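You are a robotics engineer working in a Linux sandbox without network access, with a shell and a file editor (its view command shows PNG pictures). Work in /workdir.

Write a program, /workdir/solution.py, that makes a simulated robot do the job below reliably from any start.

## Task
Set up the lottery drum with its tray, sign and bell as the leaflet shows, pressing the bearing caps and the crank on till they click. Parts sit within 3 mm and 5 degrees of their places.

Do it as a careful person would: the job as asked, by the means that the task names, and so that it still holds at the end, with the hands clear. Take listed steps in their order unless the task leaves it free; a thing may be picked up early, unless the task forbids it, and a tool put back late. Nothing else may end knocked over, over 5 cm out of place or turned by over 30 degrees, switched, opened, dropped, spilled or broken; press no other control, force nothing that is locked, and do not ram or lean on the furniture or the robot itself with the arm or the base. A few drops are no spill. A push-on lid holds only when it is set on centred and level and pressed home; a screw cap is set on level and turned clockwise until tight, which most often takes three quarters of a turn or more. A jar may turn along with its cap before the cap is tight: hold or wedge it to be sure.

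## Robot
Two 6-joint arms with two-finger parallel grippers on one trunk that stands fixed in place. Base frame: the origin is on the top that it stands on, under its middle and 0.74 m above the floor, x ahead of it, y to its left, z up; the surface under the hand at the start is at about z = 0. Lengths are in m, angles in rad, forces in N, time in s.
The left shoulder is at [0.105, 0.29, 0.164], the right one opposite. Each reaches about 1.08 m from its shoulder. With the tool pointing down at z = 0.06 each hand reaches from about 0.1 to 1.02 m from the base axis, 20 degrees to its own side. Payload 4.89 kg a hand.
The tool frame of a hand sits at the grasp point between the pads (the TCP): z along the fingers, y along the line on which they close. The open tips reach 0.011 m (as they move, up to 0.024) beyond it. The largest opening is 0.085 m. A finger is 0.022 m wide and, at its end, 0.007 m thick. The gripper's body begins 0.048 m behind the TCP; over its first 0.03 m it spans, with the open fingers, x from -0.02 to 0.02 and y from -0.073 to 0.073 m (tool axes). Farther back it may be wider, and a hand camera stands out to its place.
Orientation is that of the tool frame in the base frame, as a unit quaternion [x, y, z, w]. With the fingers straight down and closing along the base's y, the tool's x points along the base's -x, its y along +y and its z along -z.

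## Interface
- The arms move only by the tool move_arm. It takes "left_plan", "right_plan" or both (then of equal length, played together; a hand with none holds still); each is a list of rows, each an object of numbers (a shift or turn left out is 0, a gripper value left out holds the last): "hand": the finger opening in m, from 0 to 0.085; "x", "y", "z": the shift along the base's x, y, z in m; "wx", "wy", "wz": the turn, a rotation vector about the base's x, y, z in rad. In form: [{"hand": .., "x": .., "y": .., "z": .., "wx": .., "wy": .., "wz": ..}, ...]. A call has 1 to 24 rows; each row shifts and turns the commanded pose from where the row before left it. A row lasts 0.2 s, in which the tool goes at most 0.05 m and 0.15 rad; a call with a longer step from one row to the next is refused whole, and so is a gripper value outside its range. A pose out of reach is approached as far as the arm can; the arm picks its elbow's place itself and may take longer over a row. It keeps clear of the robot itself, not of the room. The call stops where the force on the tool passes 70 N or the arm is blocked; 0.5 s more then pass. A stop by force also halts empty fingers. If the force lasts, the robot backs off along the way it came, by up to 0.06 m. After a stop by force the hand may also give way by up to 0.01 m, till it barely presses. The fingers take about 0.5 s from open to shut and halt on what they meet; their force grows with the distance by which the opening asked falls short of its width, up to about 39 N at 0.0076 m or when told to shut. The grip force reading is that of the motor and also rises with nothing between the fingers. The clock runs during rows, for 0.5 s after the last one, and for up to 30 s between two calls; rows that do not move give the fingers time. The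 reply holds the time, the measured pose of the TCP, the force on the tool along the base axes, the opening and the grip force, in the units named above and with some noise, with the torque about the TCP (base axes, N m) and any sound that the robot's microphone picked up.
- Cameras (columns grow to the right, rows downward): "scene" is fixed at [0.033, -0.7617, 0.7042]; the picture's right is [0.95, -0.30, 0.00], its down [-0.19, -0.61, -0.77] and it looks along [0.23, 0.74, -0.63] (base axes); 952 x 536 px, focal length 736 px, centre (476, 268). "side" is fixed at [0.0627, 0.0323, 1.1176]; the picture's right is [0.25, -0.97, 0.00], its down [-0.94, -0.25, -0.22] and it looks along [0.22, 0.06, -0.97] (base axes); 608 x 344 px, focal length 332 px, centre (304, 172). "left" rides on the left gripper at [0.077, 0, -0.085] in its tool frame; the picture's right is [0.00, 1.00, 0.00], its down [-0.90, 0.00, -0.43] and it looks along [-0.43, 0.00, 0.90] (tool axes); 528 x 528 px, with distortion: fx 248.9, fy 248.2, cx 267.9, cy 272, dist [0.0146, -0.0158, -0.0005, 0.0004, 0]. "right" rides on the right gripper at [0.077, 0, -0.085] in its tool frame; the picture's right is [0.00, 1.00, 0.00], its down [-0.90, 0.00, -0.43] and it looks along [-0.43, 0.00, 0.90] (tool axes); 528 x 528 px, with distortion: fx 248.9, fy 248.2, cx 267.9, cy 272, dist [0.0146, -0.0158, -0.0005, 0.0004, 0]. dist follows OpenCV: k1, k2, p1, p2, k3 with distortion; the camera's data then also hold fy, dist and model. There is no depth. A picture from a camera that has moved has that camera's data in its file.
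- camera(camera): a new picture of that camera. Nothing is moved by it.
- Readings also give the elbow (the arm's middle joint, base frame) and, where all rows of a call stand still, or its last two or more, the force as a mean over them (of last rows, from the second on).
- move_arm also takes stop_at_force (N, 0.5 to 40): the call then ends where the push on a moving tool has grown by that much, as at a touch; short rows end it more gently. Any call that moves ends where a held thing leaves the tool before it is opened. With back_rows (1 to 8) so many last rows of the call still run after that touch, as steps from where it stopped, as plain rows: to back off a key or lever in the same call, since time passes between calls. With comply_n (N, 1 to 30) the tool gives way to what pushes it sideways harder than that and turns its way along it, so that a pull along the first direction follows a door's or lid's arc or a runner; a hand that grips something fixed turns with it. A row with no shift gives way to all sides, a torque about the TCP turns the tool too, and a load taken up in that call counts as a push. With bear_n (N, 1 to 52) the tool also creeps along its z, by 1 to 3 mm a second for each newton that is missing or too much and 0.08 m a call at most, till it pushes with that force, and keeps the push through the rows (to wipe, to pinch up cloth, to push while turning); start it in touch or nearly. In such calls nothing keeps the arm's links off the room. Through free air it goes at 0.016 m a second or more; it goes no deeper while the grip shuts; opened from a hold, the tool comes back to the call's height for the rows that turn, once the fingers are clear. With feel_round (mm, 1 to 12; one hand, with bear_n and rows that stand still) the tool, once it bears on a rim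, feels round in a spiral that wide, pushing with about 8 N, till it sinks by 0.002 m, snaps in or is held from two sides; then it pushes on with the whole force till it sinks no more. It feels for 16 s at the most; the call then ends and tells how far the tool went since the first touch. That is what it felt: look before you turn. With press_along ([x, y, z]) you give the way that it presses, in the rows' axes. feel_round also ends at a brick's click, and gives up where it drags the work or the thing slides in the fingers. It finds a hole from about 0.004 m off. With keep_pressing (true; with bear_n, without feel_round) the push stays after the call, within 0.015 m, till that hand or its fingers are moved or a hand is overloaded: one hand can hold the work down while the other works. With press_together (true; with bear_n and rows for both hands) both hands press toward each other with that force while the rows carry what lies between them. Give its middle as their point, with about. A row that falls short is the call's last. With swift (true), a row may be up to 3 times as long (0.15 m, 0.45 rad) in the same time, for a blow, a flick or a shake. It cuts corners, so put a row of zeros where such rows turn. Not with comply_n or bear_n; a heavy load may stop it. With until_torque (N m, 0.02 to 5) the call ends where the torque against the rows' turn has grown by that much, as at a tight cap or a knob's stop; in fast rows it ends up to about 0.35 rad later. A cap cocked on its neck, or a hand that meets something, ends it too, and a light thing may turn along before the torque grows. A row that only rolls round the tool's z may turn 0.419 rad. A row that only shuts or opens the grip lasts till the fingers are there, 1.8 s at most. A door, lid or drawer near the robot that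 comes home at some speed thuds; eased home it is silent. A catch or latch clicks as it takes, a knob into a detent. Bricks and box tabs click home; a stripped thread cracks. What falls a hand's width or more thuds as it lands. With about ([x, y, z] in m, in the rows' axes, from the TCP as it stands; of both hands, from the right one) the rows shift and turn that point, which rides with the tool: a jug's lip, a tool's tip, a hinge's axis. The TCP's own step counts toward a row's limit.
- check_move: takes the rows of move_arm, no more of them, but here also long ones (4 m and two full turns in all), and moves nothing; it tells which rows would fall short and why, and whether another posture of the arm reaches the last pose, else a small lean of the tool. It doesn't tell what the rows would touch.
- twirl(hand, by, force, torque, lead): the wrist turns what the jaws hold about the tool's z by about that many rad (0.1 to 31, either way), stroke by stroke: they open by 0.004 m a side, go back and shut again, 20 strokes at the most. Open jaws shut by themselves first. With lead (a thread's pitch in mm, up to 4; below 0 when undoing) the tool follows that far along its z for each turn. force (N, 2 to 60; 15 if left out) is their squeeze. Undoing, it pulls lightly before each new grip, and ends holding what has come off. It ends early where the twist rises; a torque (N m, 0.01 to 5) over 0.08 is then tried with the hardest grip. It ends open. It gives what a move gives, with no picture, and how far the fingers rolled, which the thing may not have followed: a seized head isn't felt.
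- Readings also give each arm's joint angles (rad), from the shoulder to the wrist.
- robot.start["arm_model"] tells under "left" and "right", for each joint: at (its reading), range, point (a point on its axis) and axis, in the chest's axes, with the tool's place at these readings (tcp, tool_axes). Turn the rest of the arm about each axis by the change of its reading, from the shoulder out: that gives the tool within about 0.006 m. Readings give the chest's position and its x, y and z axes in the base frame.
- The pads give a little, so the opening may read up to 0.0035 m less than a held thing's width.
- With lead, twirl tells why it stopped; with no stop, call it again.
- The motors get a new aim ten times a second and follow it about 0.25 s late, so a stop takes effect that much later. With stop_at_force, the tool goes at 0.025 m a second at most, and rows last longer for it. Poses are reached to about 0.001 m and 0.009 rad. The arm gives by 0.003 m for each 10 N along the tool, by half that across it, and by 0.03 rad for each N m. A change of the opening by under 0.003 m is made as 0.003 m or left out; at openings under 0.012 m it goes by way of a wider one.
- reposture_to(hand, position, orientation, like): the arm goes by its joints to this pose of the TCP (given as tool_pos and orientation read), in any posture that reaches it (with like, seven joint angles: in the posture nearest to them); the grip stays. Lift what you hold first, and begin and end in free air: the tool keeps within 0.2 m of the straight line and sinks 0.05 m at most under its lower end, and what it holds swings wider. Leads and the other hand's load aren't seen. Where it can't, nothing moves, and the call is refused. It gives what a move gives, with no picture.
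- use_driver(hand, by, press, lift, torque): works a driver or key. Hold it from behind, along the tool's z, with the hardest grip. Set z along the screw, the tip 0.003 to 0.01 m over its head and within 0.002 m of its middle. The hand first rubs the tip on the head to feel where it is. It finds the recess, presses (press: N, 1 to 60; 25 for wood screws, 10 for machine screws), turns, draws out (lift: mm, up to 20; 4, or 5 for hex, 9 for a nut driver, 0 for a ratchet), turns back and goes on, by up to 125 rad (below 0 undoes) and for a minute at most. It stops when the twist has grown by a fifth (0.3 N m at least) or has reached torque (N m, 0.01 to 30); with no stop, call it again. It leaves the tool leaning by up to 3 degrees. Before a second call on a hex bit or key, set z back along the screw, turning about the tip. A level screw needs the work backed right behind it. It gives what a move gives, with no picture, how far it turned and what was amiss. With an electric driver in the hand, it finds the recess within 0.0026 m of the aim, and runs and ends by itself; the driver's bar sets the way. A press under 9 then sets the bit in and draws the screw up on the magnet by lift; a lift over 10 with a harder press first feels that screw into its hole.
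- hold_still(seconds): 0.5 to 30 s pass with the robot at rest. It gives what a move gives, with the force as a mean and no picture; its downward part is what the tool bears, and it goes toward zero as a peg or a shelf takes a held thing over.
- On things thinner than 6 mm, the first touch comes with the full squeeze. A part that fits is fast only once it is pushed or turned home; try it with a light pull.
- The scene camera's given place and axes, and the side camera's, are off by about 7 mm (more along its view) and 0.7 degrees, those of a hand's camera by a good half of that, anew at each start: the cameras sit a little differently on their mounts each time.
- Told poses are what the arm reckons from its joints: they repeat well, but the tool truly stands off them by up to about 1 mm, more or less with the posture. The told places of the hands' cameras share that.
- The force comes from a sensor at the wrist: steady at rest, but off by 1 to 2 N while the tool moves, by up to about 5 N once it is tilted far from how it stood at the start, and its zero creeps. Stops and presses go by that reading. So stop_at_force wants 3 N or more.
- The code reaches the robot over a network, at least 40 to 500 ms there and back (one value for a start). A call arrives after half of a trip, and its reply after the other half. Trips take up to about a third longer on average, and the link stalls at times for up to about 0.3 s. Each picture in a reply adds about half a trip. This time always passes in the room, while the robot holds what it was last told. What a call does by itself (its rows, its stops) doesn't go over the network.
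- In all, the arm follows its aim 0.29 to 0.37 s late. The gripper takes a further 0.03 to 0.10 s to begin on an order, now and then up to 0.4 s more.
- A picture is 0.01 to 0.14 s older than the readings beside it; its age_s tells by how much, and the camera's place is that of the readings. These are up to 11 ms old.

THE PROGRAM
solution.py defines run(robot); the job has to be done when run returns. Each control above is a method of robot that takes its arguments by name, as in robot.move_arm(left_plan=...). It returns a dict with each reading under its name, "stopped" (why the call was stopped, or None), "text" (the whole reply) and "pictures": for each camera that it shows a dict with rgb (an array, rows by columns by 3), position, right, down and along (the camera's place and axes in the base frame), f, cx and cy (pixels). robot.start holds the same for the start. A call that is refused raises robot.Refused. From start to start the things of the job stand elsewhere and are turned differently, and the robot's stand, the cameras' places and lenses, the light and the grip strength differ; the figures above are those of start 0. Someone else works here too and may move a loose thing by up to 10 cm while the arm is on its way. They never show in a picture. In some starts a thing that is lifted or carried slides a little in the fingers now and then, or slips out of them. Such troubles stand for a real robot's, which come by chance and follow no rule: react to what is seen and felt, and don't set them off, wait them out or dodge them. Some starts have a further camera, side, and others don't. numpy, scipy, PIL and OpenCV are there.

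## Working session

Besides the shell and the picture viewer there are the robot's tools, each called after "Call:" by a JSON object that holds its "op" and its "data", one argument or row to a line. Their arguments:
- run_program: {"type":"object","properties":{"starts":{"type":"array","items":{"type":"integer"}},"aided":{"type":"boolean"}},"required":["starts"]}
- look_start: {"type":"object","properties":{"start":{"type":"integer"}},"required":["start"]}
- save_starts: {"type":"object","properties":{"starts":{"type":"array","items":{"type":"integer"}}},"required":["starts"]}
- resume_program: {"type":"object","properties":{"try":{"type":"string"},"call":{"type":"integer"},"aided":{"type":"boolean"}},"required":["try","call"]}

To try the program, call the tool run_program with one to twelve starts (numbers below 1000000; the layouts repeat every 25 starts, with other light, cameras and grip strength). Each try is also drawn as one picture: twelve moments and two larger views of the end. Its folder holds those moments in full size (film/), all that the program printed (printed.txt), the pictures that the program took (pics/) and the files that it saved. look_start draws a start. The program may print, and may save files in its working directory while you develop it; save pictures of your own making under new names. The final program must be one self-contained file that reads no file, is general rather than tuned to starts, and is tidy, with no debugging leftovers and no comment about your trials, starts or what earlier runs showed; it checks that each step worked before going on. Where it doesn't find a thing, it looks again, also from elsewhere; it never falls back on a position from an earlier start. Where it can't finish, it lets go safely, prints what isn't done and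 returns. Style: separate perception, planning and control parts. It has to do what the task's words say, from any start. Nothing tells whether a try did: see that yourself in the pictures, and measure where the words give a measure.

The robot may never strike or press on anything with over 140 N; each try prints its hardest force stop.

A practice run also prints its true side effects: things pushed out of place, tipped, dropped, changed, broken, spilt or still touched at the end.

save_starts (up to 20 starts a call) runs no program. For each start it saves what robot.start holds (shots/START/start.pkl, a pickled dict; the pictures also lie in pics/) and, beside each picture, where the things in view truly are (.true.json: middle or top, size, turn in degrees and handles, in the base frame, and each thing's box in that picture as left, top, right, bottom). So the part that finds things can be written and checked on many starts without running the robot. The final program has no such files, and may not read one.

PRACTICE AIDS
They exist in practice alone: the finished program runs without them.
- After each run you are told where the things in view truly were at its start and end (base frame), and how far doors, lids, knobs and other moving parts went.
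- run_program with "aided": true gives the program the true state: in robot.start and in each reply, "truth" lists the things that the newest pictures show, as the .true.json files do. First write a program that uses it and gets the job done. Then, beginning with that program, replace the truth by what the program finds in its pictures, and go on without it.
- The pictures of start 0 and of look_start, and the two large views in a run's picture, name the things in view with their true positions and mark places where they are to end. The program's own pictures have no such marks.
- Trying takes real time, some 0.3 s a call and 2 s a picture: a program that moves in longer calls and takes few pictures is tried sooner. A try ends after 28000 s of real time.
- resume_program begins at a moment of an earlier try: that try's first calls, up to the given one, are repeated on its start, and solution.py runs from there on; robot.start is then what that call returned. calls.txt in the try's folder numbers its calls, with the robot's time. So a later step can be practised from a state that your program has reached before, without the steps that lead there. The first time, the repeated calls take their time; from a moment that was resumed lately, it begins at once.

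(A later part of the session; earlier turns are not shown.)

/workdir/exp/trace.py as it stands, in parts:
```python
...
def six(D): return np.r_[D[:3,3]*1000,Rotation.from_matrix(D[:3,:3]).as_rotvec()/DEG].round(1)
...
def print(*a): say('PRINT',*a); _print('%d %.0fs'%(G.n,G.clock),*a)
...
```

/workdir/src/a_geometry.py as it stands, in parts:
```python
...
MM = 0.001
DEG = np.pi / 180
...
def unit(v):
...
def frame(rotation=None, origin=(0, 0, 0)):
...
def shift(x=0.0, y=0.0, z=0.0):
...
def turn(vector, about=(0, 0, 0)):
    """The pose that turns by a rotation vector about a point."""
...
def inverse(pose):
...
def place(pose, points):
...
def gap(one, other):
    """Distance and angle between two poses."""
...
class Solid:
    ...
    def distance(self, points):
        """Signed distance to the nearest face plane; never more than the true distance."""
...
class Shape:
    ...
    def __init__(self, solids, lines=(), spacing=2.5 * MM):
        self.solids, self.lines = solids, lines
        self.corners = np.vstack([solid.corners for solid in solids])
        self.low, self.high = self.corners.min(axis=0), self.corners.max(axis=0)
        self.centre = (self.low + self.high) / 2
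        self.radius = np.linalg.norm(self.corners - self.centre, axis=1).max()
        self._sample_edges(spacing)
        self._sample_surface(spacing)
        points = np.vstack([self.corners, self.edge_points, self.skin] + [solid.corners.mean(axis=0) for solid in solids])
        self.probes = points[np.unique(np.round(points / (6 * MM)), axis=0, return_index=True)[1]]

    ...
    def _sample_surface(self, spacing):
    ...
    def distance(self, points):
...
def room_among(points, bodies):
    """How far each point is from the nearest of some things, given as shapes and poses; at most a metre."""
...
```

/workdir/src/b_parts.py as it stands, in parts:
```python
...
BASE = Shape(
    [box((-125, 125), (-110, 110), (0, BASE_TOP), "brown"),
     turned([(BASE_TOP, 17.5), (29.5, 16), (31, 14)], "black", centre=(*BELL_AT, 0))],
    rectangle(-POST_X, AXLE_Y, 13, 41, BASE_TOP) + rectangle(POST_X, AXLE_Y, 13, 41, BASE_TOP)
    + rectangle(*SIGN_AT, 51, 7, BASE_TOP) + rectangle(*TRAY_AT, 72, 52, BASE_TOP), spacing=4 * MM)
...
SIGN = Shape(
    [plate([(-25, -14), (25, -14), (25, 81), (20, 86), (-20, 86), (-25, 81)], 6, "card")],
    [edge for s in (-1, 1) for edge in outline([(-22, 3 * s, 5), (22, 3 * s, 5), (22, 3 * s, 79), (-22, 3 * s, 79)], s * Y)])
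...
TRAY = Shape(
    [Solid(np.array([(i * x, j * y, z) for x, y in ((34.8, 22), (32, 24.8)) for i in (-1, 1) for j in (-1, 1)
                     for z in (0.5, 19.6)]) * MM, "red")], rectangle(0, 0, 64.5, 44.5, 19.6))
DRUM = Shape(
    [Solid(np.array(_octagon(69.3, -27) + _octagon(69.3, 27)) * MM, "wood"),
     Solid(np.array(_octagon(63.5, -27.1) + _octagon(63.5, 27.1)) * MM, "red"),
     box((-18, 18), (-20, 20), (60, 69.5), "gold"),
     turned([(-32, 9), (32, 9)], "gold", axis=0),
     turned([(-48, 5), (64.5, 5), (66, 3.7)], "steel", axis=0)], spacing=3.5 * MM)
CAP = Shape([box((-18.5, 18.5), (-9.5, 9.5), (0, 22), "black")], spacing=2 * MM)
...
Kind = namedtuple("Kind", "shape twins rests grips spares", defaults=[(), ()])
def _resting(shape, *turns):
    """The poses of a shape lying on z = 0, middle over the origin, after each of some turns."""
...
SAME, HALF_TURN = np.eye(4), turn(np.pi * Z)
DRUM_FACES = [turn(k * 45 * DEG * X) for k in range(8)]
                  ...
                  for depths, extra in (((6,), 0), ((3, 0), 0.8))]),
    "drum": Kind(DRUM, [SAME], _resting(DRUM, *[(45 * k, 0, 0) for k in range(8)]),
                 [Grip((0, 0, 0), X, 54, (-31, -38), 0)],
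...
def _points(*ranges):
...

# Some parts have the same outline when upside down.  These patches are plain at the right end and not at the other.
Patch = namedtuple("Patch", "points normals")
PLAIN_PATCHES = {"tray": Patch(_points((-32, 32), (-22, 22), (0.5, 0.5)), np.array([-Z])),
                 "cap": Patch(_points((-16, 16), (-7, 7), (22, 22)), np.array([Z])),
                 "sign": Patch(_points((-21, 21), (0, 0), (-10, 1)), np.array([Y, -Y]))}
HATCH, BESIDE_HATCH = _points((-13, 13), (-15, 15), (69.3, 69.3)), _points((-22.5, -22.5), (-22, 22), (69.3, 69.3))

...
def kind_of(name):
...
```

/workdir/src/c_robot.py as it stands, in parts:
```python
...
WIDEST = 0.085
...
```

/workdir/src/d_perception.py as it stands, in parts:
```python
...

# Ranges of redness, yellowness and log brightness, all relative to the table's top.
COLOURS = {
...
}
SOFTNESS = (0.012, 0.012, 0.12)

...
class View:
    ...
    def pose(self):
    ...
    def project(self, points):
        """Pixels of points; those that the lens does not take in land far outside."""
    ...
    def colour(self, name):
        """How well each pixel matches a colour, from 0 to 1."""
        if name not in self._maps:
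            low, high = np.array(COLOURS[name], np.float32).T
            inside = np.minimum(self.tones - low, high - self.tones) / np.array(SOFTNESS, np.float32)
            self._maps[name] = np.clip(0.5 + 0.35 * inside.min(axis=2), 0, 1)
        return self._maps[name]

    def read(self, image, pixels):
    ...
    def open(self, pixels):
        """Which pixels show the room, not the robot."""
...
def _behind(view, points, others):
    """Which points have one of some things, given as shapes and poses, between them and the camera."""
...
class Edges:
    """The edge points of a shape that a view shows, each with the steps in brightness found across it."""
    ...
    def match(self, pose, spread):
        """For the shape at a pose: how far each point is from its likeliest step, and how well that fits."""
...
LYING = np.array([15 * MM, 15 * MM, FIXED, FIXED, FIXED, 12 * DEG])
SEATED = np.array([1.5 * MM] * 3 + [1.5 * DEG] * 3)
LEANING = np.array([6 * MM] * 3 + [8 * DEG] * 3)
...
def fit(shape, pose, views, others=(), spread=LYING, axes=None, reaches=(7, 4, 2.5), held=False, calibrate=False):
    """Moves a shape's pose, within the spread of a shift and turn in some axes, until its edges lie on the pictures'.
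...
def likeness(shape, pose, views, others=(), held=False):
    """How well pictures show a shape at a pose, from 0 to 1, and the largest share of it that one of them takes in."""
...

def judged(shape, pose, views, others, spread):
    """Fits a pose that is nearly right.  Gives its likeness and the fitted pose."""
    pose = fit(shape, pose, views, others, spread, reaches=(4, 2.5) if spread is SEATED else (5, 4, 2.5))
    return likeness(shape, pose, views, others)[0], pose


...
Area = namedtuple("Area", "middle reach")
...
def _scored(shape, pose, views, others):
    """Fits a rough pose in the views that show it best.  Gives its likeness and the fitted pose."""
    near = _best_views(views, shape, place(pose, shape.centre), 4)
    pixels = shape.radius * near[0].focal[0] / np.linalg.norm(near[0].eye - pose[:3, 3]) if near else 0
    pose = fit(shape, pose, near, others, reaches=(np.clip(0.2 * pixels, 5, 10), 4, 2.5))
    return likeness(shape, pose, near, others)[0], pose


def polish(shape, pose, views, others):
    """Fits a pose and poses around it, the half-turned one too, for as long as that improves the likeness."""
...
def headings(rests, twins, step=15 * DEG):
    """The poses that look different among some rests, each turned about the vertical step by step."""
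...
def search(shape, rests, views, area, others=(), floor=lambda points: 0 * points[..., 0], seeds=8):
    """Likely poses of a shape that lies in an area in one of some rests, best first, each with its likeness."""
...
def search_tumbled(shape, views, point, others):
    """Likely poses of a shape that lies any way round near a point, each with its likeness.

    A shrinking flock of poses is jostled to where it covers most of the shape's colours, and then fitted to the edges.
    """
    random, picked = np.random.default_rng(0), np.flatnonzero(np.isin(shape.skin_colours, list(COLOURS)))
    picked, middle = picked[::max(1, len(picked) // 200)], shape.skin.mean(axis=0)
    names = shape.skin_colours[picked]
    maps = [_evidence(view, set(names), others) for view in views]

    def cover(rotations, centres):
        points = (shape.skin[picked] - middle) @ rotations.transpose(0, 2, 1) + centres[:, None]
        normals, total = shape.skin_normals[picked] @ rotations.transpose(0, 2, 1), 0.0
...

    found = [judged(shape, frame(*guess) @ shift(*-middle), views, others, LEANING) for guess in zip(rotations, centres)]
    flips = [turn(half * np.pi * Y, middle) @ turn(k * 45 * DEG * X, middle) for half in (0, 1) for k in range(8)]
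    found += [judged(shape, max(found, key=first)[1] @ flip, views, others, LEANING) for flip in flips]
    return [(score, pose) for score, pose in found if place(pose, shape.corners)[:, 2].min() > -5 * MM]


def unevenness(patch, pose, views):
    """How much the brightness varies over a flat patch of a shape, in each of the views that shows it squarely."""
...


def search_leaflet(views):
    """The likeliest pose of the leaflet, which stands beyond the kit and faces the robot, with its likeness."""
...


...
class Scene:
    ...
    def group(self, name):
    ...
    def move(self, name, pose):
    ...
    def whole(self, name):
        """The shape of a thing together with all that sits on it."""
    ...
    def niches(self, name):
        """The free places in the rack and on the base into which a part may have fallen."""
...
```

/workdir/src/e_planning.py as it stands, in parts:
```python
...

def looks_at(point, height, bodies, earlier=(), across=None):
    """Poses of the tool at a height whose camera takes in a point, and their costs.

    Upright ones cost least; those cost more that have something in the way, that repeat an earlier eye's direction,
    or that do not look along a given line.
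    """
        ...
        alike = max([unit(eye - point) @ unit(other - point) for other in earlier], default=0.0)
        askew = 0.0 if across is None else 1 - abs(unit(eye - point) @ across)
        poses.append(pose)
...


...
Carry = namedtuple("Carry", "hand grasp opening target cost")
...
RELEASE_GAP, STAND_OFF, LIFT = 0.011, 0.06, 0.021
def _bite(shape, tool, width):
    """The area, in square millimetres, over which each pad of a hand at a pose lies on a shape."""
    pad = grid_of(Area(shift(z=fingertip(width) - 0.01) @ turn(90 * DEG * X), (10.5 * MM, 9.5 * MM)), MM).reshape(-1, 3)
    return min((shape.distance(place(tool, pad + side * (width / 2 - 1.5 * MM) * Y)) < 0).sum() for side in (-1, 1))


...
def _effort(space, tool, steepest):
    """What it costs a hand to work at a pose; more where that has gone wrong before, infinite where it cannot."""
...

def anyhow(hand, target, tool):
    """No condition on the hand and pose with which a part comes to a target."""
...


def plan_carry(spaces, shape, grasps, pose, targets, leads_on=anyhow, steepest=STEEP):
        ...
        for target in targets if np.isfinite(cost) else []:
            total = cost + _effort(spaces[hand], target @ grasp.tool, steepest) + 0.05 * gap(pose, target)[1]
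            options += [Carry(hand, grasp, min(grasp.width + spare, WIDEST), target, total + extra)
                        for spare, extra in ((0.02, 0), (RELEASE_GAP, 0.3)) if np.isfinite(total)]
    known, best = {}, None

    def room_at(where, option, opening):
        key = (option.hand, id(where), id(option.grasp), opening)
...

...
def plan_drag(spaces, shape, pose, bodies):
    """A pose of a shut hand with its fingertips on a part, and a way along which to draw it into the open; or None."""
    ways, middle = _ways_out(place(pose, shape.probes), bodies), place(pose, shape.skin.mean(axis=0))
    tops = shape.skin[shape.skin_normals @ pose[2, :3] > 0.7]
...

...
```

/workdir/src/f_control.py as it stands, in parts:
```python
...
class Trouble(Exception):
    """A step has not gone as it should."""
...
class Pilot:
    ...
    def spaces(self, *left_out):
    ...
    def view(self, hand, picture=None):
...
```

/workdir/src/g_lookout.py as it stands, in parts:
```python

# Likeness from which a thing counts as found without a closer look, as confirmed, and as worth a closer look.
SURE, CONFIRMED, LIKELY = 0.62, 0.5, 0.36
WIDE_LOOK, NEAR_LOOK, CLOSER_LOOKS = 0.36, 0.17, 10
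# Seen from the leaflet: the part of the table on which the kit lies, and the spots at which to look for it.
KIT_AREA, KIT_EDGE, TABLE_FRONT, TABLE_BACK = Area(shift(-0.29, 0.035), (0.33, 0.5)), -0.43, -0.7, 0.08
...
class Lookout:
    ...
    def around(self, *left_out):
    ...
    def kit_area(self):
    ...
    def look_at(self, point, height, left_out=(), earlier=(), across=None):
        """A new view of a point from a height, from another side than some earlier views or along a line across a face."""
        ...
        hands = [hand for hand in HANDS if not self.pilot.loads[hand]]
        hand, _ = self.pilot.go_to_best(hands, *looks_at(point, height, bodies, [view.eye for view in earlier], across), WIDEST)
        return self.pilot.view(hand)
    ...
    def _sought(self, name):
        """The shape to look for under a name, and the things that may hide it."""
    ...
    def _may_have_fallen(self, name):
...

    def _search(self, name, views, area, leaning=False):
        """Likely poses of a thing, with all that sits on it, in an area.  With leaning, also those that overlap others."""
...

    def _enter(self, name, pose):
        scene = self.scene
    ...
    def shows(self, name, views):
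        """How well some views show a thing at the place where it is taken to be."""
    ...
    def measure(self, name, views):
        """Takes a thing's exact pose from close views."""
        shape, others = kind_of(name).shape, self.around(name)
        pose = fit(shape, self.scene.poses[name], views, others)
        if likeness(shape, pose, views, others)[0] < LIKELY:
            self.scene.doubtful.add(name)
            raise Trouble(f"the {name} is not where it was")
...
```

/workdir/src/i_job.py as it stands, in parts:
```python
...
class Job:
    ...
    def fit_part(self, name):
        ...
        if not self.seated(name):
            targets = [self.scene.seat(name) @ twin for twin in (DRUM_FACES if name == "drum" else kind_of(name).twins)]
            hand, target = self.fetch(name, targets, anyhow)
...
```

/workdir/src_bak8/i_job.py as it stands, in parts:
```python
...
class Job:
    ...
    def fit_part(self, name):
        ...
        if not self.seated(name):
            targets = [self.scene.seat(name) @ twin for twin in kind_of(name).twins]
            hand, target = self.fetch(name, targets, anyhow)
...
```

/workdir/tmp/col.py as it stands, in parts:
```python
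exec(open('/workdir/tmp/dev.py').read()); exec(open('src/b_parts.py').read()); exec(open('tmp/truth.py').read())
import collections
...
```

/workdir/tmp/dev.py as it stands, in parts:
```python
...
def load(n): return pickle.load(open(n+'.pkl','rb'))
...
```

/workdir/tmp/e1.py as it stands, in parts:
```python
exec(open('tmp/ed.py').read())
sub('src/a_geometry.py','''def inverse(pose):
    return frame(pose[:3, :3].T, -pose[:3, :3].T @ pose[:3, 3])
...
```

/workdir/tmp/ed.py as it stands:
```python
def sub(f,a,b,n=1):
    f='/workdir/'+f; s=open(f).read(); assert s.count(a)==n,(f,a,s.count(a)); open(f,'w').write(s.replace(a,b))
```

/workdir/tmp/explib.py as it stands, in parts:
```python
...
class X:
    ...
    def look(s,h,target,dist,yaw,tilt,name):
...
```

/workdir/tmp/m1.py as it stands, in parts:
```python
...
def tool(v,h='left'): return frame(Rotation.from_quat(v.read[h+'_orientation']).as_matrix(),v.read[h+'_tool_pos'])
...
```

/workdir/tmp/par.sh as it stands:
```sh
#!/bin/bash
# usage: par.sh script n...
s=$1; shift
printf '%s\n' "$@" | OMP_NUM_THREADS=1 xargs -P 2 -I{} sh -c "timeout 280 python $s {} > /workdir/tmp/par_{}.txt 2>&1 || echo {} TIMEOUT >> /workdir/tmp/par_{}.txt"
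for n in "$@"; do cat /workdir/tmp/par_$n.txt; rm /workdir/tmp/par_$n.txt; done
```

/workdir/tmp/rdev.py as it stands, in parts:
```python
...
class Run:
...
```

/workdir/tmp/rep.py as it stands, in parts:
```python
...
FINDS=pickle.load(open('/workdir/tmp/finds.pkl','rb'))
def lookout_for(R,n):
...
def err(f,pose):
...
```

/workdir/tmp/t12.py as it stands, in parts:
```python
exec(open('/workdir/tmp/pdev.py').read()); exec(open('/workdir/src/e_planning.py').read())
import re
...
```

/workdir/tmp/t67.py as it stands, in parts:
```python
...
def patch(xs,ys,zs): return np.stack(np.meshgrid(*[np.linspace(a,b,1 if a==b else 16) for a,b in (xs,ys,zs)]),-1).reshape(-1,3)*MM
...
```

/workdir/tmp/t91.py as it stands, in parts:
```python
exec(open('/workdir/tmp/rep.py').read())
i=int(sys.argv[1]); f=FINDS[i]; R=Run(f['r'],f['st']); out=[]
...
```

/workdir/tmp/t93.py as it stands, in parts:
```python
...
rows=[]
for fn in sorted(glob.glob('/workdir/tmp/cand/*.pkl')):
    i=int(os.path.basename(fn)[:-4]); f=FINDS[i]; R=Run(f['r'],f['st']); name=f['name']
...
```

View /workdir/tmp/o.png

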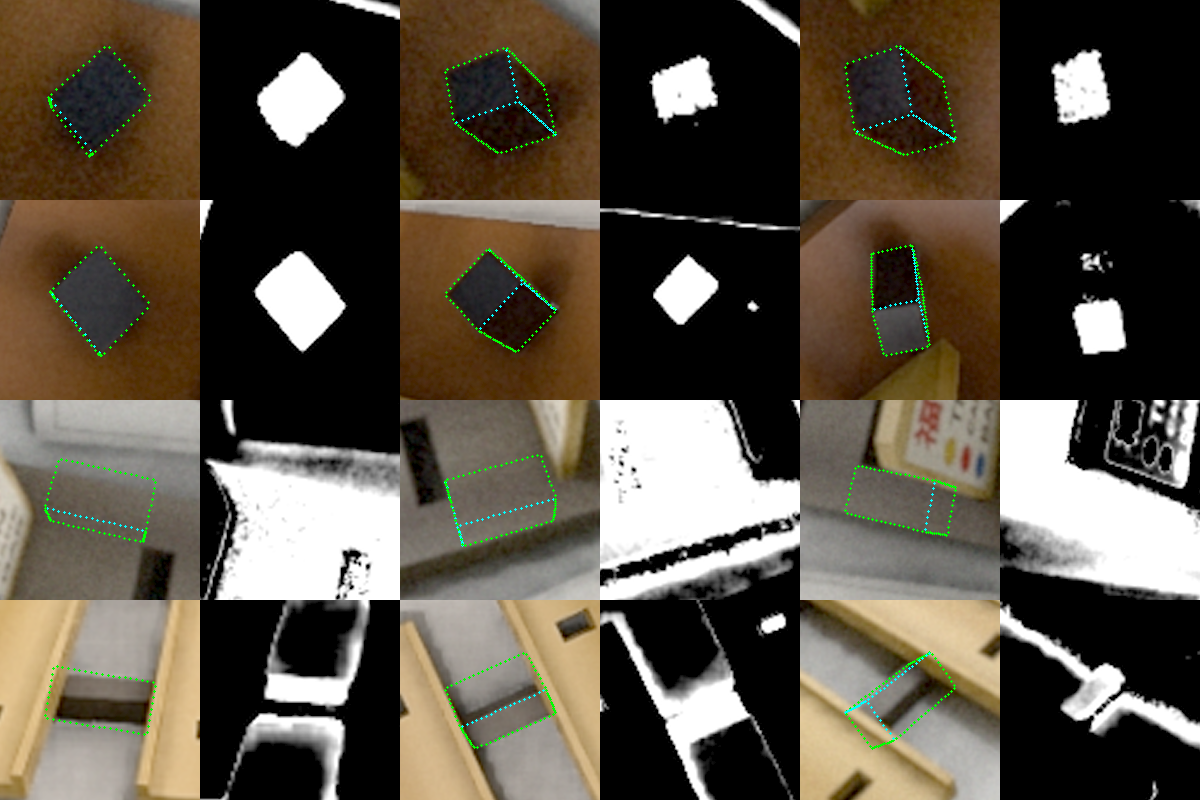

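```bash
cd /workdir; tmp/par.sh tmp/t91.py 13 16 81 83 87 89 90 105 >/dev/null; cat > tmp/t96.py <<'EOF'
exec(open('/workdir/tmp/rep.py').read())
U,W=np.meshgrid(np.arange(-21,21.1,0.35),np.arange(-12,12.1,0.35)); tiles=[]
ring=(abs(U)<17.8)&(abs(W)<8.8)&((abs(U)>16)|(abs(W)>7)); ins=(abs(U)<14)&(abs(W)<5)
for fn in sorted(glob.glob('/workdir/tmp/cand/*.pkl')):
    i=int(os.path.basename(fn)[:-4]); f=FINDS[i]
    if not f['name'].startswith('cap'): continue
    R=Run(f['r'],f['st'])
    for ns,found in pickle.load(open(fn,'rb')):
        s,p=max(found,key=first)
        if err(f,p)[0]>3: continue
        for n in ns:
            v=R.view(n)
            for k,P in enumerate((p,p@turn(np.pi*Y,CAP.centre))):
                e=unit(place(inverse(P),v.eye)-(0,0,0.022))
                if e[2]<0.45: continue
                px=v.project(place(P,np.dstack([U,W,0*U+22])*MM)).astype(np.float32)
                t=cv2.remap(v.tones[...,2].astype(np.float32),px[...,0],px[...,1],cv2.INTER_LINEAR)
                im=np.clip(128+150*(t-np.median(t[ring])),0,255).astype(np.uint8); im=np.vstack([np.zeros((28,im.shape[1]),np.uint8),im]); im=np.dstack([im]*3).copy()
                un=unevenness(PLAIN_PATCHES['cap'],P,[v]); d=np.median(t[ring])-np.median(t[ins])
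                cv2.putText(im,'%d %d e%.1f z%.0f'%(i,k,e[2],P[2,2]),(0,11),0,0.4,(0,255,255),1); cv2.putText(im,'%.2f u%.2f %.1f'%(d,un[0] if un else 0,np.median(t[ins])),(0,24),0,0.4,(0,255,0),1); tiles.append((d,im))
tiles=[t for _,t in sorted(tiles,key=first)]; tiles+=[tiles[0]*0]*(-len(tiles)%10)
cv2.imwrite('tmp/o.png',np.vstack([np.hstack(tiles[i:i+10]) for i in range(0,len(tiles),10)]))
EOF
python tmp/t96.py
```

```text
(no output)
```

View /workdir/tmp/o.png

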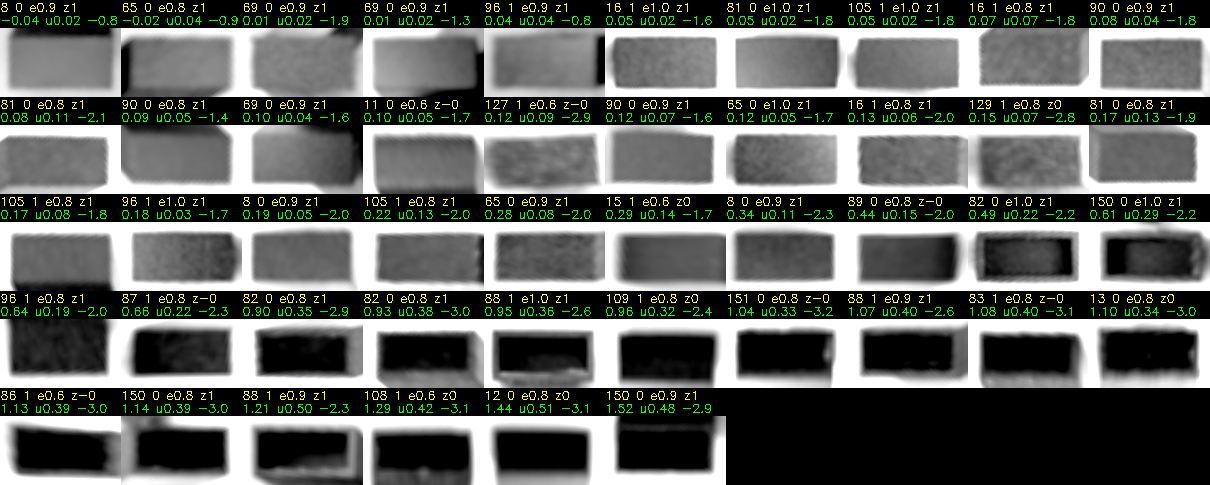

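```bash
cd /workdir; diff -rq src src_bak10; cat > tmp/e2.py <<'EOF'
exec(open('tmp/ed.py').read())
# ---- parts
f='src/b_parts.py'
sub(f,'''    "drum": Kind(DRUM, [SAME], _resting(DRUM, *[(45 * k, 0, 0) for k in range(8)]),''',
'''    "drum": Kind(DRUM, DRUM_FACES, _resting(DRUM, *[(45 * k, 0, 0) for k in range(8)], (0, -71.9, 0), (0, 59.3, 0)),''')
s=open(f).read(); a=s.index('# Some parts have the same outline when upside down.'); b=s.index('HATCH, BESIDE_HATCH')
s=s[:a]+'''# A flat patch on a part: points on it, the way it faces and, where it is printed, their redness and yellowness.
Patch = namedtuple("Patch", "points normal tones", defaults=[None])


def _sign_print(side):
    """The heading and the three dots on one face of the sign."""
    across, up = np.mgrid[-21:22:2, 6:79:2].reshape(2, -1)
    tones = np.outer((np.abs(across) < 16) & (np.abs(up - 66.5) < 8.5), (0.09, 0.0))
    for height, tone in ((46, (0.06, 0.17)), (31, (0.38, 0.0)), (16, (-0.12, -0.17))):
        tones[np.hypot(across + 13.6, up - height) < 5] = tone
    return Patch(np.c_[-side * across, np.full(len(up), 3 * side), up] * MM, side * Y, tones)


PRINTS = {SIGN: [_sign_print(-1), _sign_print(1)]}
CLOSED_ENDS = {TRAY: Patch(_points((-32, 32), (-22, 22), (0.5, 0.5)), -Z), CAP: Patch(_points((-16, 16), (-7, 7), (22, 22)), Z)}
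'''+s[b:]; open(f,'w').write(s)
# ---- geometry
sub('src/a_geometry.py','''        self._sample_surface(spacing)
        points''','''        self._sample_surface(spacing)
        self.centroid = self.skin.mean(axis=0)
        points''')
# ---- perception
f='src/d_perception.py'
s=open(f).read(); a=s.index('# Ranges of redness'); b=s.index('SOFTNESS')
s=s[:a]+'''# Ranges of redness, yellowness and log brightness, all relative to the table's top.  Black mirrors the brown base.
COLOURS = {
    "black": [((-0.18, 0.08), (-0.24, 0.09), (-9.0, -0.58)), ((-0.18, 0.26), (-0.24, 0.11), (-9.0, -2.0))],
    "brown": [((0.09, 0.30), (0.02, 0.24), (-2.1, -0.4))],
    "wood": [((0.035, 0.15), (0.085, 0.33), (-1.35, 0.25))],
    "gold": [((0.03, 0.18), (0.20, 0.50), (-1.6, 0.25))],
    "red": [((0.21, 1.00), (-0.10, 0.14), (-2.0, 0.0))],
    "rack": [((0.005, 0.135), (0.01, 0.19), (-2.3, -0.7))],
    "card": [((0.02, 0.145), (0.02, 0.30), (-1.2, 0.15))],
    "handle": [((0.05, 0.30), (-0.02, 0.22), (-2.9, -0.8))],
}
'''+s[b:]; open(f,'w').write(s)
sub(f,'''            low, high = np.array(COLOURS[name], np.float32).T
            inside = np.minimum(self.tones - low, high - self.tones) / np.array(SOFTNESS, np.float32)
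            self._maps[name] = np.clip(0.5 + 0.35 * inside.min(axis=2), 0, 1)
''','''            inside = [(np.minimum(self.tones - low, high - self.tones) / SOFTNESS).min(axis=2)
                      for low, high in np.array(COLOURS[name], np.float32).transpose(0, 2, 1)]
            self._maps[name] = np.clip(0.5 + 0.35 * np.max(inside, axis=0), 0, 1)
''')
sub(f,'SOFTNESS = (0.012, 0.012, 0.12)','SOFTNESS = np.array([0.012, 0.012, 0.12], np.float32)')
sub(f,'''picked[::max(1, len(picked) // 200)], shape.skin.mean(axis=0)''','''picked[::max(1, len(picked) // 200)], shape.centroid''')
s=open(f).read(); a=s.index('def unevenness('); b=s.index('def search_leaflet')
s=s[:a]+'''def _facing(patch, pose, view):
    return patch.normal @ unit(place(inverse(pose), view.eye) - patch.points.mean(axis=0))


def _print_match(patch, pose, view, others):
    """How well a view's colours go with those of a printed patch, from -1 to 1; None where it shows too little."""
    points = place(pose, patch.points)
    pixels = view.project(points)
    seen = view.open(pixels) & ~_behind(view, points, others)
    if _facing(patch, pose, view) < 0.2 or np.sum(patch.tones[seen] ** 2) < 0.4 * np.sum(patch.tones ** 2):
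        return None
    found, wanted = view.read(view.tones, pixels[seen])[:, :2], patch.tones[seen]
    return unit((found - found.mean(axis=0)).ravel()) @ unit((wanted - wanted.mean(axis=0)).ravel())


def credit(shape, pose, views, others):
    """How far the likeness of a pose is to be believed, from 0 to 1.

    It is less where little of the shape is seen, where it floats or lies within other things, and where its print is missing.
    """
    points, core = place(pose, shape.probes), place(pose, (shape.probes + shape.centroid) / 2)
    matches = [_print_match(patch, pose, view, others) for patch in PRINTS.get(shape, ()) for view in views]
    return (np.interp(likeness(shape, pose, views, others)[1], (0.0, 0.6), (0.3, 1.0))
            * np.interp(min(room_among(points, others).min(), points[:, 2].min()), (5 * MM, 10 * MM), (1.0, 0.8))
            * np.interp(np.mean(room_among(core, others) < 0), (0.0, 0.2), (1.0, 0.4))
            * np.interp(max(filter(None, matches), default=0.4 if matches else 1.0), (0.2, 0.55), (0.3, 1.0)))


def hollowness(patch, pose, views, others):
    """How uneven and dark a patch looks, in each of the views that shows it squarely and whole."""
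    found, points = [], place(pose, patch.points)
    for view in views:
        pixels = view.project(points)
        if _facing(patch, pose, view) > 0.55 and np.mean(view.open(pixels) & ~_behind(view, points, others)) > 0.95:
            levels = view.read(cv2.GaussianBlur(view.tones[..., 2], (0, 0), 0.8), pixels)
            slope = np.c_[pixels, np.ones(len(pixels))]
            uneven = np.std(levels - slope @ np.linalg.lstsq(slope, levels, rcond=None)[0])
            found.append(uneven + 0.2 * max(-2.3 - np.median(levels), 0))
    return found


'''+s[b:]; open(f,'w').write(s)
# ---- planning
f='src/e_planning.py'
sub(f,'''    or that do not look along a given line.''','''    or whose eye does not lie on a given side.''')
sub(f,'''earlier=(), across=None):''','''earlier=(), side=None):''')
sub(f,'''        askew = 0.0 if across is None else 1 - abs(unit(eye - point) @ across)''','''        askew = 0.0 if side is None else 1 - unit(eye - point) @ side''')
sub(f,'''    """The area, in square millimetres, over which each pad of a hand at a pose lies on a shape."""''',
'''    """The area, in square millimetres, over which each pad of a hand at a pose lies on a shape; a sliver counts for none."""''')
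sub(f,'''    return min((shape.distance(place(tool, pad + side * (width / 2 - 1.5 * MM) * Y)) < 0).sum() for side in (-1, 1))
''','''    depths = [-shape.distance(place(tool, pad + side * (width / 2 - 2 * MM) * Y)) for side in (-1, 1)]
    return min(np.sum(depth > 0) * (depth.max() > 1.5 * MM) for depth in depths)
''')
sub(f,'''place(pose, shape.skin.mean(axis=0))''','''place(pose, shape.centroid)''')
sub(f,'''def anyhow(hand''','''def _swing(shape, pose, grasp):
    """A cost for how hard a part's weight, which goes with its size, tries to turn it between the pads."""
    lever = np.cross(shape.centroid - grasp.tool[:3, 3], pose[2, :3]) @ grasp.tool[:3, 1]
    return (np.prod(shape.high - shape.low) * lever / 5.5e-5) ** 2


def anyhow(hand''')
sub(f,'''            total = cost + _effort(spaces[hand], target @ grasp.tool, steepest) + 0.05 * gap(pose, target)[1]
            options += [Carry(hand, grasp, min(grasp.width + spare, WIDEST), target, total + extra)
                        for spare, extra in ((0.02, 0), (RELEASE_GAP, 0.3)) if np.isfinite(total)]
''','''            total = cost + _effort(spaces[hand], target @ grasp.tool, steepest)
            if np.isfinite(total):
                total += 0.05 * gap(pose, target)[1] + max(_swing(shape, pose, grasp), _swing(shape, target, grasp))
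                options += [Carry(hand, grasp, min(grasp.width + spare, WIDEST), target, total + extra)
                            for spare, extra in ((0.02, 0), (RELEASE_GAP, 0.3))]
''')
# ---- job
f='src/i_job.py'
sub(f,'''for twin in (DRUM_FACES if name == "drum" else kind_of(name).twins)]''','''for twin in kind_of(name).twins]''')
EOF
python tmp/e2.py; grep -H "measured base" runs/02[123]*/trace.txt | awk -F'[][]' '{split($4,a," "); if (a[1]<0.52) print}' | cut -c1-130 | head -30
```

```text
Files src/a_geometry.py and src_bak10/a_geometry.py differ
Files src/h_fitter.py and src_bak10/h_fitter.py differ
runs/022_start105/trace.txt: 203  357s    measured base [ 0.1  0.3  0.  -0.  -0.  -0.2] [0.51 0.39]
runs/022_start109/trace.txt: 119  263s    measured base [ 0.3  0.4 -0.  -0.   0.   0. ] [0.48 0.76]
runs/022_start110/trace.txt: 152  323s    measured base [ 2.  -0.7 -0.   0.  -0.  -0.5] [0.45 0.77]
runs/022_start111/trace.txt: 113  206s    measured base [-0.6 -0.5 -0.   0.  -0.  -0. ] [0.51 0.76]
runs/023_start126/trace.txt:1026 1967s     measured base [ 0.6  0.8 -0.  -0.   0.  -0. ] [0.42 0.47]
runs/023_start126/trace.txt:1036 1990s   measured base [-3.2 -2.7 -0.   0.   0.   0. ] [0.25 0.42]
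runs/023_start132/trace.txt: 174  333s    measured base [ 0.6 -0.1  0.   0.   0.  -0.4] [0.43 0.35]
runs/023_start135/trace.txt: 540 1255s    measured base [ 1.3  0.1 -0.  -0.  -0.   0.1] [0.37 0.34]
runs/023_start136/trace.txt: 726 1551s    measured base [ 2.3 -1.7 -0.   0.  -0.  -1.1] [0.47 0.46]
runs/023_start136/trace.txt: 771 1634s    measured base [-0.6  0.1 -0.   0.  -0.   0. ] [0.44 0.45]
```

```bash
cd /workdir; cat > tmp/e3.py <<'EOF'
exec(open('tmp/ed.py').read())
f='src/g_lookout.py'
sub(f,'WIDE_LOOK, NEAR_LOOK, CLOSER_LOOKS = 0.36, 0.17, 10','WIDE_LOOK, SEARCH_LOOK, NEAR_LOOK = 0.36, 0.28, 0.17')
sub(f,'''earlier=(), across=None):
        """A new view of a point from a height, from another side than some earlier views or along a line across a face."""''',
'''earlier=(), side=None):
        """A new view of a point from a height, from a given side or from another one than some earlier views."""''')
sub(f,'for view in earlier], across), WIDEST)','for view in earlier], side), WIDEST)')
s=open(f).read(); a=s.index('    def _search(self'); b=s.index('    def _enter(self')
s=s[:a]+'''    def _weighed(self, name, found, views):
        """Some likely poses of a thing, best first, with their likeness lowered by how odd each would be."""
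        scene, (shape, others), weighed = self.scene, self._sought(name), []
        for score, pose in found:
            x, y, _ = place(inverse(scene.poses["leaflet"]) @ pose, shape.centre)
            if TABLE_FRONT < x < TABLE_BACK and (y > KIT_EDGE or name in scene.poses):
                toppled = pose[2, :3] @ scene.poses.get(name, pose)[2, :3] < 0.9
                odds = credit(shape, pose, views, others) * (1 - 0.2 * (y < KIT_EDGE)) * (1 - 0.04 * toppled)
                weighed.append((score * odds, pose))
        return sorted(weighed, key=first, reverse=True)

    def _search(self, name, views, area):
        """Likely poses of a thing, with all that sits on it, in an area."""
        (shape, others), kind, fallen = self._sought(name), kind_of(name), self._may_have_fallen(name)
        rests = headings(kind.rests if fallen else kind.rests[:1], kind.twins if shape is kind.shape else [SAME])
        return self._weighed(name, search(shape, rests, views, area, others, *[self.scene.floor] * fallen), views)

    def _closer(self, name, pose):
        """Looks at a likely pose from several sides.  Gives the likeness of the best pose there, that pose and the views."""
        (shape, others), fallen = self._sought(name), self._may_have_fallen(name)
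        point, views = place(pose, shape.centre), []
        for _ in range(2 + fallen):
            views.append(self.look_at(point, NEAR_LOOK + 0.1 * (shape.radius > 0.08), self.scene.group(name), views))
        found = self._search(name, views, Area(shift(*point[:2]), (0.03 + shape.radius,) * 2))
        more = [polish(shape, pose, views, others)]
        if fallen:
            more += [(score - 0.04, tumbled) for score, tumbled in search_tumbled(shape, views, point, others)]
            more += [judged(shape, niche, views, others, SEATED) for niche in self.scene.niches(name)]
        score, pose = max(found + self._weighed(name, more, views), key=first, default=(0.0, pose))
        return score, self._right_way_up(name, pose, views) if fallen and score > LIKELY else pose, views

    def _right_way_up(self, name, pose, views):
        """A hollow part has the same outline when upside down: gives the pose in which its closed end looks plain."""
        shape, others = self._sought(name)
        if shape not in CLOSED_ENDS:
            return pose
        end, options = CLOSED_ENDS[shape], []
        for option in (pose, pose @ turn(np.pi * Y, shape.centre)):
            side = option[:3, :3] @ end.normal
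            if side[2] > -0.3 and not hollowness(end, option, views, others):
                with contextlib.suppress(Trouble):
                    views.append(self.look_at(place(pose, shape.centre), NEAR_LOOK, [name], side=side))
            options.append((min(hollowness(end, option, views, others), default=0.41 - 0.27 * abs(side[2])), option))
        return min(options, key=first)[1]

    def _leads(self, name, views):
        """Looks for a thing where it was last and then all over the table, and gives its likely poses one by one.

        A part that leans on something looks little like one that lies flat, so after each round come some faint leads.
        """
        scene, shape, fallen, followed = self.scene, kind_of(name).shape, self._may_have_fallen(name), []
        rounds = [[None], self.spots()[2:]] if views else [self.spots()]
        if name in scene.poses:
            last = place(scene.poses[name], shape.centre) * (1, 1, 0) + 0.02 * Z
            rounds = [[last, last], sorted(self.spots(), key=lambda spot: np.linalg.norm(spot - last))]

        def fresh(found, least):
            for score, pose in sorted(found, key=first, reverse=True):
                point = place(pose, shape.centre)
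                if score > least and all(np.linalg.norm(point - old) > max(0.025, 0.8 * shape.radius * fallen)
                                         or score > faint + 0.2 for faint, old in followed):
                    followed.append((score, point))
                    yield score, pose

        leads = []
        for spots in rounds:
            for spot in spots:
                with contextlib.suppress(Trouble):
                    if spot is not None:
                        views.append(self.look_at(spot, SEARCH_LOOK, scene.group(name), views[-2:]))
                    found = self._search(name, views, self.kit_area() if spot is None else Area(shift(*spot[:2]), (0.2, 0.2)))
                    yield from itertools.islice(fresh(found, LIKELY), 4 - 2 * fallen)
                    leads += found
            yield from itertools.islice(fresh(leads, 0.06 if fallen else LIKELY), 2 + len(spots) // 2)

    def find(self, name, views=None, sure=SURE):
        """Follows the leads to a thing until the pictures confirm one; failing that, takes the best if it is fair."""
        views, best = [] if views is None else views, (FAIR, None)
        plainness = 0.1 * name.startswith("cap")  # many things look a little like a cap
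        for score, pose in self._leads(name, views):
            with contextlib.suppress(Trouble):
                if score < sure + plainness:
                    score, pose, close = self._closer(name, pose)
                    views += close
                best = max(best, (score, pose), key=first)
            if best[0] > CONFIRMED + 1.5 * plainness + 0.03 * self._may_have_fallen(name):
                break
        if best[1] is None:
            raise Trouble(f"the {name} is not to be found")
        self._enter(name, best[1])

'''+s[b:]; open(f,'w').write(s)
sub(f,'''# Likeness from which a thing counts as found without a closer look, as confirmed, and as worth a closer look.
SURE, CONFIRMED, LIKELY = 0.62, 0.5, 0.36''','''# Likeness from which a thing counts as found without a closer look, after one, for want of a better, and as worth a look.
SURE, CONFIRMED, FAIR, LIKELY = 0.62, 0.5, 0.45, 0.36''')
sub(f,'''        pose = fit(shape, self.scene.poses[name], views, others)
        if likeness(shape, pose, views, others)[0] < LIKELY:
''','''        near = judged(shape, self.scene.poses[name], views, others, LYING, (7, 4, 2.5))
        far = judged(shape, self.scene.poses[name], views, others, LYING, (22, 13, 7, 4, 2.5))
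        score, pose = far if far[0] > near[0] + 0.05 else near
        if score < LIKELY:
''')
f='src/d_perception.py'
sub(f,'''def judged(shape, pose, views, others, spread):
    """Fits a pose that is nearly right.  Gives its likeness and the fitted pose."""
    pose = fit(shape, pose, views, others, spread, reaches=(4, 2.5) if spread is SEATED else (5, 4, 2.5))
''','''def judged(shape, pose, views, others, spread, reaches=(4, 2.5)):
    """Fits a pose that is nearly right.  Gives its likeness and the fitted pose."""
    pose = fit(shape, pose, views, others, spread, reaches=reaches)
''')
sub(f,'''    found = [judged(shape, frame(*guess) @ shift(*-middle), views, others, LEANING) for guess in zip(rotations, centres)]
''','''    judge = functools.partial(judged, shape, views=views, others=others, spread=LEANING, reaches=(5, 4, 2.5))
    found = [judge(frame(*guess) @ shift(*-middle)) for guess in zip(rotations, centres)]
''')
sub(f,'''[judged(shape, max(found, key=first)[1] @ flip, views, others, LEANING) for flip in flips]''','''[judge(max(found, key=first)[1] @ flip) for flip in flips]''')
sub(f,'''    pose = fit(shape, pose, near, others, reaches=(np.clip(0.2 * pixels, 5, 10), 4, 2.5))
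    return likeness(shape, pose, near, others)[0], pose
''','''    return judged(shape, pose, near, others, LYING, (np.clip(0.2 * pixels, 5, 10), 4, 2.5))
''')
EOF
python tmp/e3.py; cat > tmp/t97.py <<'EOF'
# measure(base) with the wide fit, from logged views and from displaced starts
exec(open('/workdir/tmp/rep.py').read())
for r,st,n in ((23,136,726),(23,136,771),(23,135,540),(23,132,174),(22,110,152),(22,109,119),(22,105,203),(23,126,1026)):
    R=Run(r,st); ks=sorted(k for k in R.L if k[0]<=n)[-2:]; views=[R.view(k) for k in ks]; L=lookout_for(R,ks[-1])
    l=views[-1].l; h=ks[-1][1]; ld=l['loads'][h]
    if ld: L.pilot.carried=lambda *a:[(kind_of(ld[0]).shape,views[-1].tool@ld[1])]
    t=[t for v in views for t in v.l['truth'] if t['name']=='lottery drum base'][-1]; P0=L.scene.poses['base']; T=shift(*t['centre'][:2])@turn(t['yaw']*DEG*Z); out=[]
    for P in (P0,T@shift(0.006,0.003),T@shift(-0.004,0.01),T@turn(3*DEG*Z),T@shift(0.02,0.0)):
        L.scene.move('base',P)
        try: L.measure('base',views); out.append('%s %.2f'%(six(inverse(T)@L.scene.poses['base'])[[0,1,5]],L.shows('base',views)))
        except Trouble: out.append('lost')
    print(r,st,n,six(inverse(T)@P0)[[0,1,5]],'|',*out)
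EOF
python tmp/t97.py
```

```text
23 136 726 [-8.6  1.7  1. ] | [-6.3  0.  -0.1] 0.49 [ 1.  -0.1 -0.2] 0.80 [-4.6 -0.  -0.1] 0.51 [ 0.4  0.1 -0. ] 0.81 [ 1.  -0.  -0.2] 0.80
23 136 771 [-6.3  0.  -0.1] | [-6.9  0.1 -0.1] 0.48 [ 0.8  0.  -0.1] 0.80 [-6.9  0.1 -0.1] 0.48 [ 0.7  0.1 -0.1] 0.80 [ 1.5  0.1 -0.1] 0.79
23 135 540 [-0.7 -0.6  0.5] | [ 0.6 -0.5  0.6] 0.37 [ 0.6 -0.5  0.6] 0.37 lost [ 0.6 -0.5  0.6] 0.37 [ 0.6 -0.5  0.6] 0.37
23 132 174 [-0.3 -0.5  0.3] | [ 0.3 -0.6 -0.2] 0.43 [ 0.3 -0.6 -0.2] 0.43 [0.5 6.8 0.1] 0.42 [ 0.3 -0.6 -0.2] 0.43 [ 0.3 -0.6 -0.2] 0.43
22 110 152 [-0.8  1.2 -0.1] | [ 1.2  0.5 -0.7] 0.52 [ 1.2  0.5 -0.7] 0.52 [ 1.2  0.4 -0.7] 0.52 [ 1.2  0.5 -0.7] 0.52 lost
22 109 119 [1.1 0.1 0. ] | [0.1 0.5 0.1] 0.55 [0.1 0.5 0.1] 0.55 [0.  0.5 0.1] 0.55 [0.  0.5 0.1] 0.55 lost
22 105 203 [-1.   1.2  0.8] | [-1.   1.4  0.6] 0.52 [-1.   1.4  0.6] 0.52 [-1.1  9.4  0.7] 0.45 [-1.   1.4  0.6] 0.52 [-1.   1.4  0.6] 0.52
23 126 1026 [ 0.2 -0.5  0.4] | [0.7 0.2 0.4] 0.87 [ 0.1 -0.4  0.4] 0.94 [ 0.1 -0.4  0.4] 0.94 [ 0.1 -0.4  0.4] 0.94 [19.8 -0.3  0.4] 0.44
```

```bash
cd /workdir; cat > tmp/e4.py <<'EOF'
exec(open('tmp/ed.py').read())
f='src/g_lookout.py'
sub(f,'''        near = judged(shape, self.scene.poses[name], views, others, LYING, (7, 4, 2.5))
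        far = judged(shape, self.scene.poses[name], views, others, LYING, (22, 13, 7, 4, 2.5))
        score, pose = far if far[0] > near[0] + 0.05 else near
''','''        score, pose = judged(shape, self.scene.poses[name], views, others, LYING, (7, 4, 2.5))
        for way in (X, -X, Y, -Y) if score < SURE else ():
            better, shifted = judged(shape, shift(*9 * MM * way) @ pose, views, others, LYING, (13, 7, 4, 2.5))
            if better > score + 0.05:
                score, pose = better, shifted
''')
EOF
python tmp/e4.py; python tmp/t97.py
```

```text
23 136 726 [-8.6  1.7  1. ] | [ 1.  -0.  -0.1] 0.80 [ 1.  -0.1 -0.2] 0.80 [ 1.  -0.1 -0.2] 0.80 [ 0.4  0.1 -0. ] 0.81 [ 6.4  0.  -0.1] 0.52
23 136 771 [-6.3  0.  -0.1] | [ 0.8  0.1 -0.1] 0.80 [ 0.8  0.  -0.1] 0.80 [ 0.8  0.  -0.1] 0.80 [ 0.7  0.1 -0.1] 0.80 [ 0.8  0.1 -0.1] 0.80
23 135 540 [-0.7 -0.6  0.5] | [ 0.6 -0.5  0.6] 0.37 [ 0.6 -0.5  0.6] 0.37 [ 0.6 -0.5  0.6] 0.37 [ 0.6 -0.5  0.6] 0.37 [ 0.6 -0.5  0.6] 0.37
23 132 174 [-0.3 -0.5  0.3] | [ 0.3 -0.6 -0.2] 0.43 [ 0.3 -0.6 -0.2] 0.43 [0.5 6.8 0.1] 0.42 [ 0.3 -0.6 -0.2] 0.43 [ 0.3 -0.6 -0.2] 0.43
22 110 152 [-0.8  1.2 -0.1] | [ 1.2  0.5 -0.7] 0.52 [ 1.2  0.5 -0.7] 0.52 [ 1.2  0.4 -0.7] 0.52 [ 1.2  0.5 -0.7] 0.52 [ 1.2  0.5 -0.7] 0.52
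22 109 119 [1.1 0.1 0. ] | [0.2 0.5 0.1] 0.55 [0.1 0.5 0.1] 0.55 [0.  0.5 0.1] 0.55 [0.  0.5 0.1] 0.55 lost
22 105 203 [-1.   1.2  0.8] | [-1.   1.4  0.6] 0.52 [-1.   1.4  0.6] 0.52 [-1.   1.4  0.6] 0.52 [-1.   1.4  0.6] 0.52 [-1.   1.4  0.6] 0.52
23 126 1026 [ 0.2 -0.5  0.4] | [0.7 0.2 0.4] 0.87 [ 0.1 -0.4  0.4] 0.94 [ 0.1 -0.4  0.4] 0.94 [ 0.1 -0.4  0.4] 0.94 [19.8 -0.3  0.4] 0.44
```

```bash
cd /workdir; cat > tmp/t98.py <<'EOF'
exec(open('/workdir/tmp/rep.py').read())
ims=[]
for r,st,n in ((23,135,540),(23,132,174)):
    R=Run(r,st); ks=sorted(k for k in R.L if k[0]<=n)[-2:]; views=[R.view(k) for k in ks]; L=lookout_for(R,ks[-1])
    l=views[-1].l; h=ks[-1][1]; ld=l['loads'][h]; L.pilot.carried=lambda *a:[(kind_of(ld[0]).shape,views[-1].tool@ld[1])]
    L.measure('base',views); P=L.scene.poses['base']
    for v in views:
        im=v.rgb.copy(); e=Edges(v,BASE,P,L.around('base'),2.5); m=e.match(P,2.0)[1]
        print(likeness(BASE,P,[v],L.around('base')))
        for p,q in zip(e.pixels,m): cv2.circle(im,tuple(np.rint(p).astype(int)),2,(int(255*(1-q)),int(255*q),0),-1)
        ims.append(cv2.resize(im,(400,400)))
cv2.imwrite('tmp/o.png',np.hstack(ims)[...,::-1])
EOF
python tmp/t98.py
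```

```text
(np.float64(0.24699595829113183), np.float64(0.34277198211624443))
(np.float64(0.9156228984011365), np.float64(0.1558538404175988))
(np.float64(0.3155205206094115), np.float64(0.3502235469448584))
(np.float64(0.7391364199946194), np.float64(0.2058165548098434))
```

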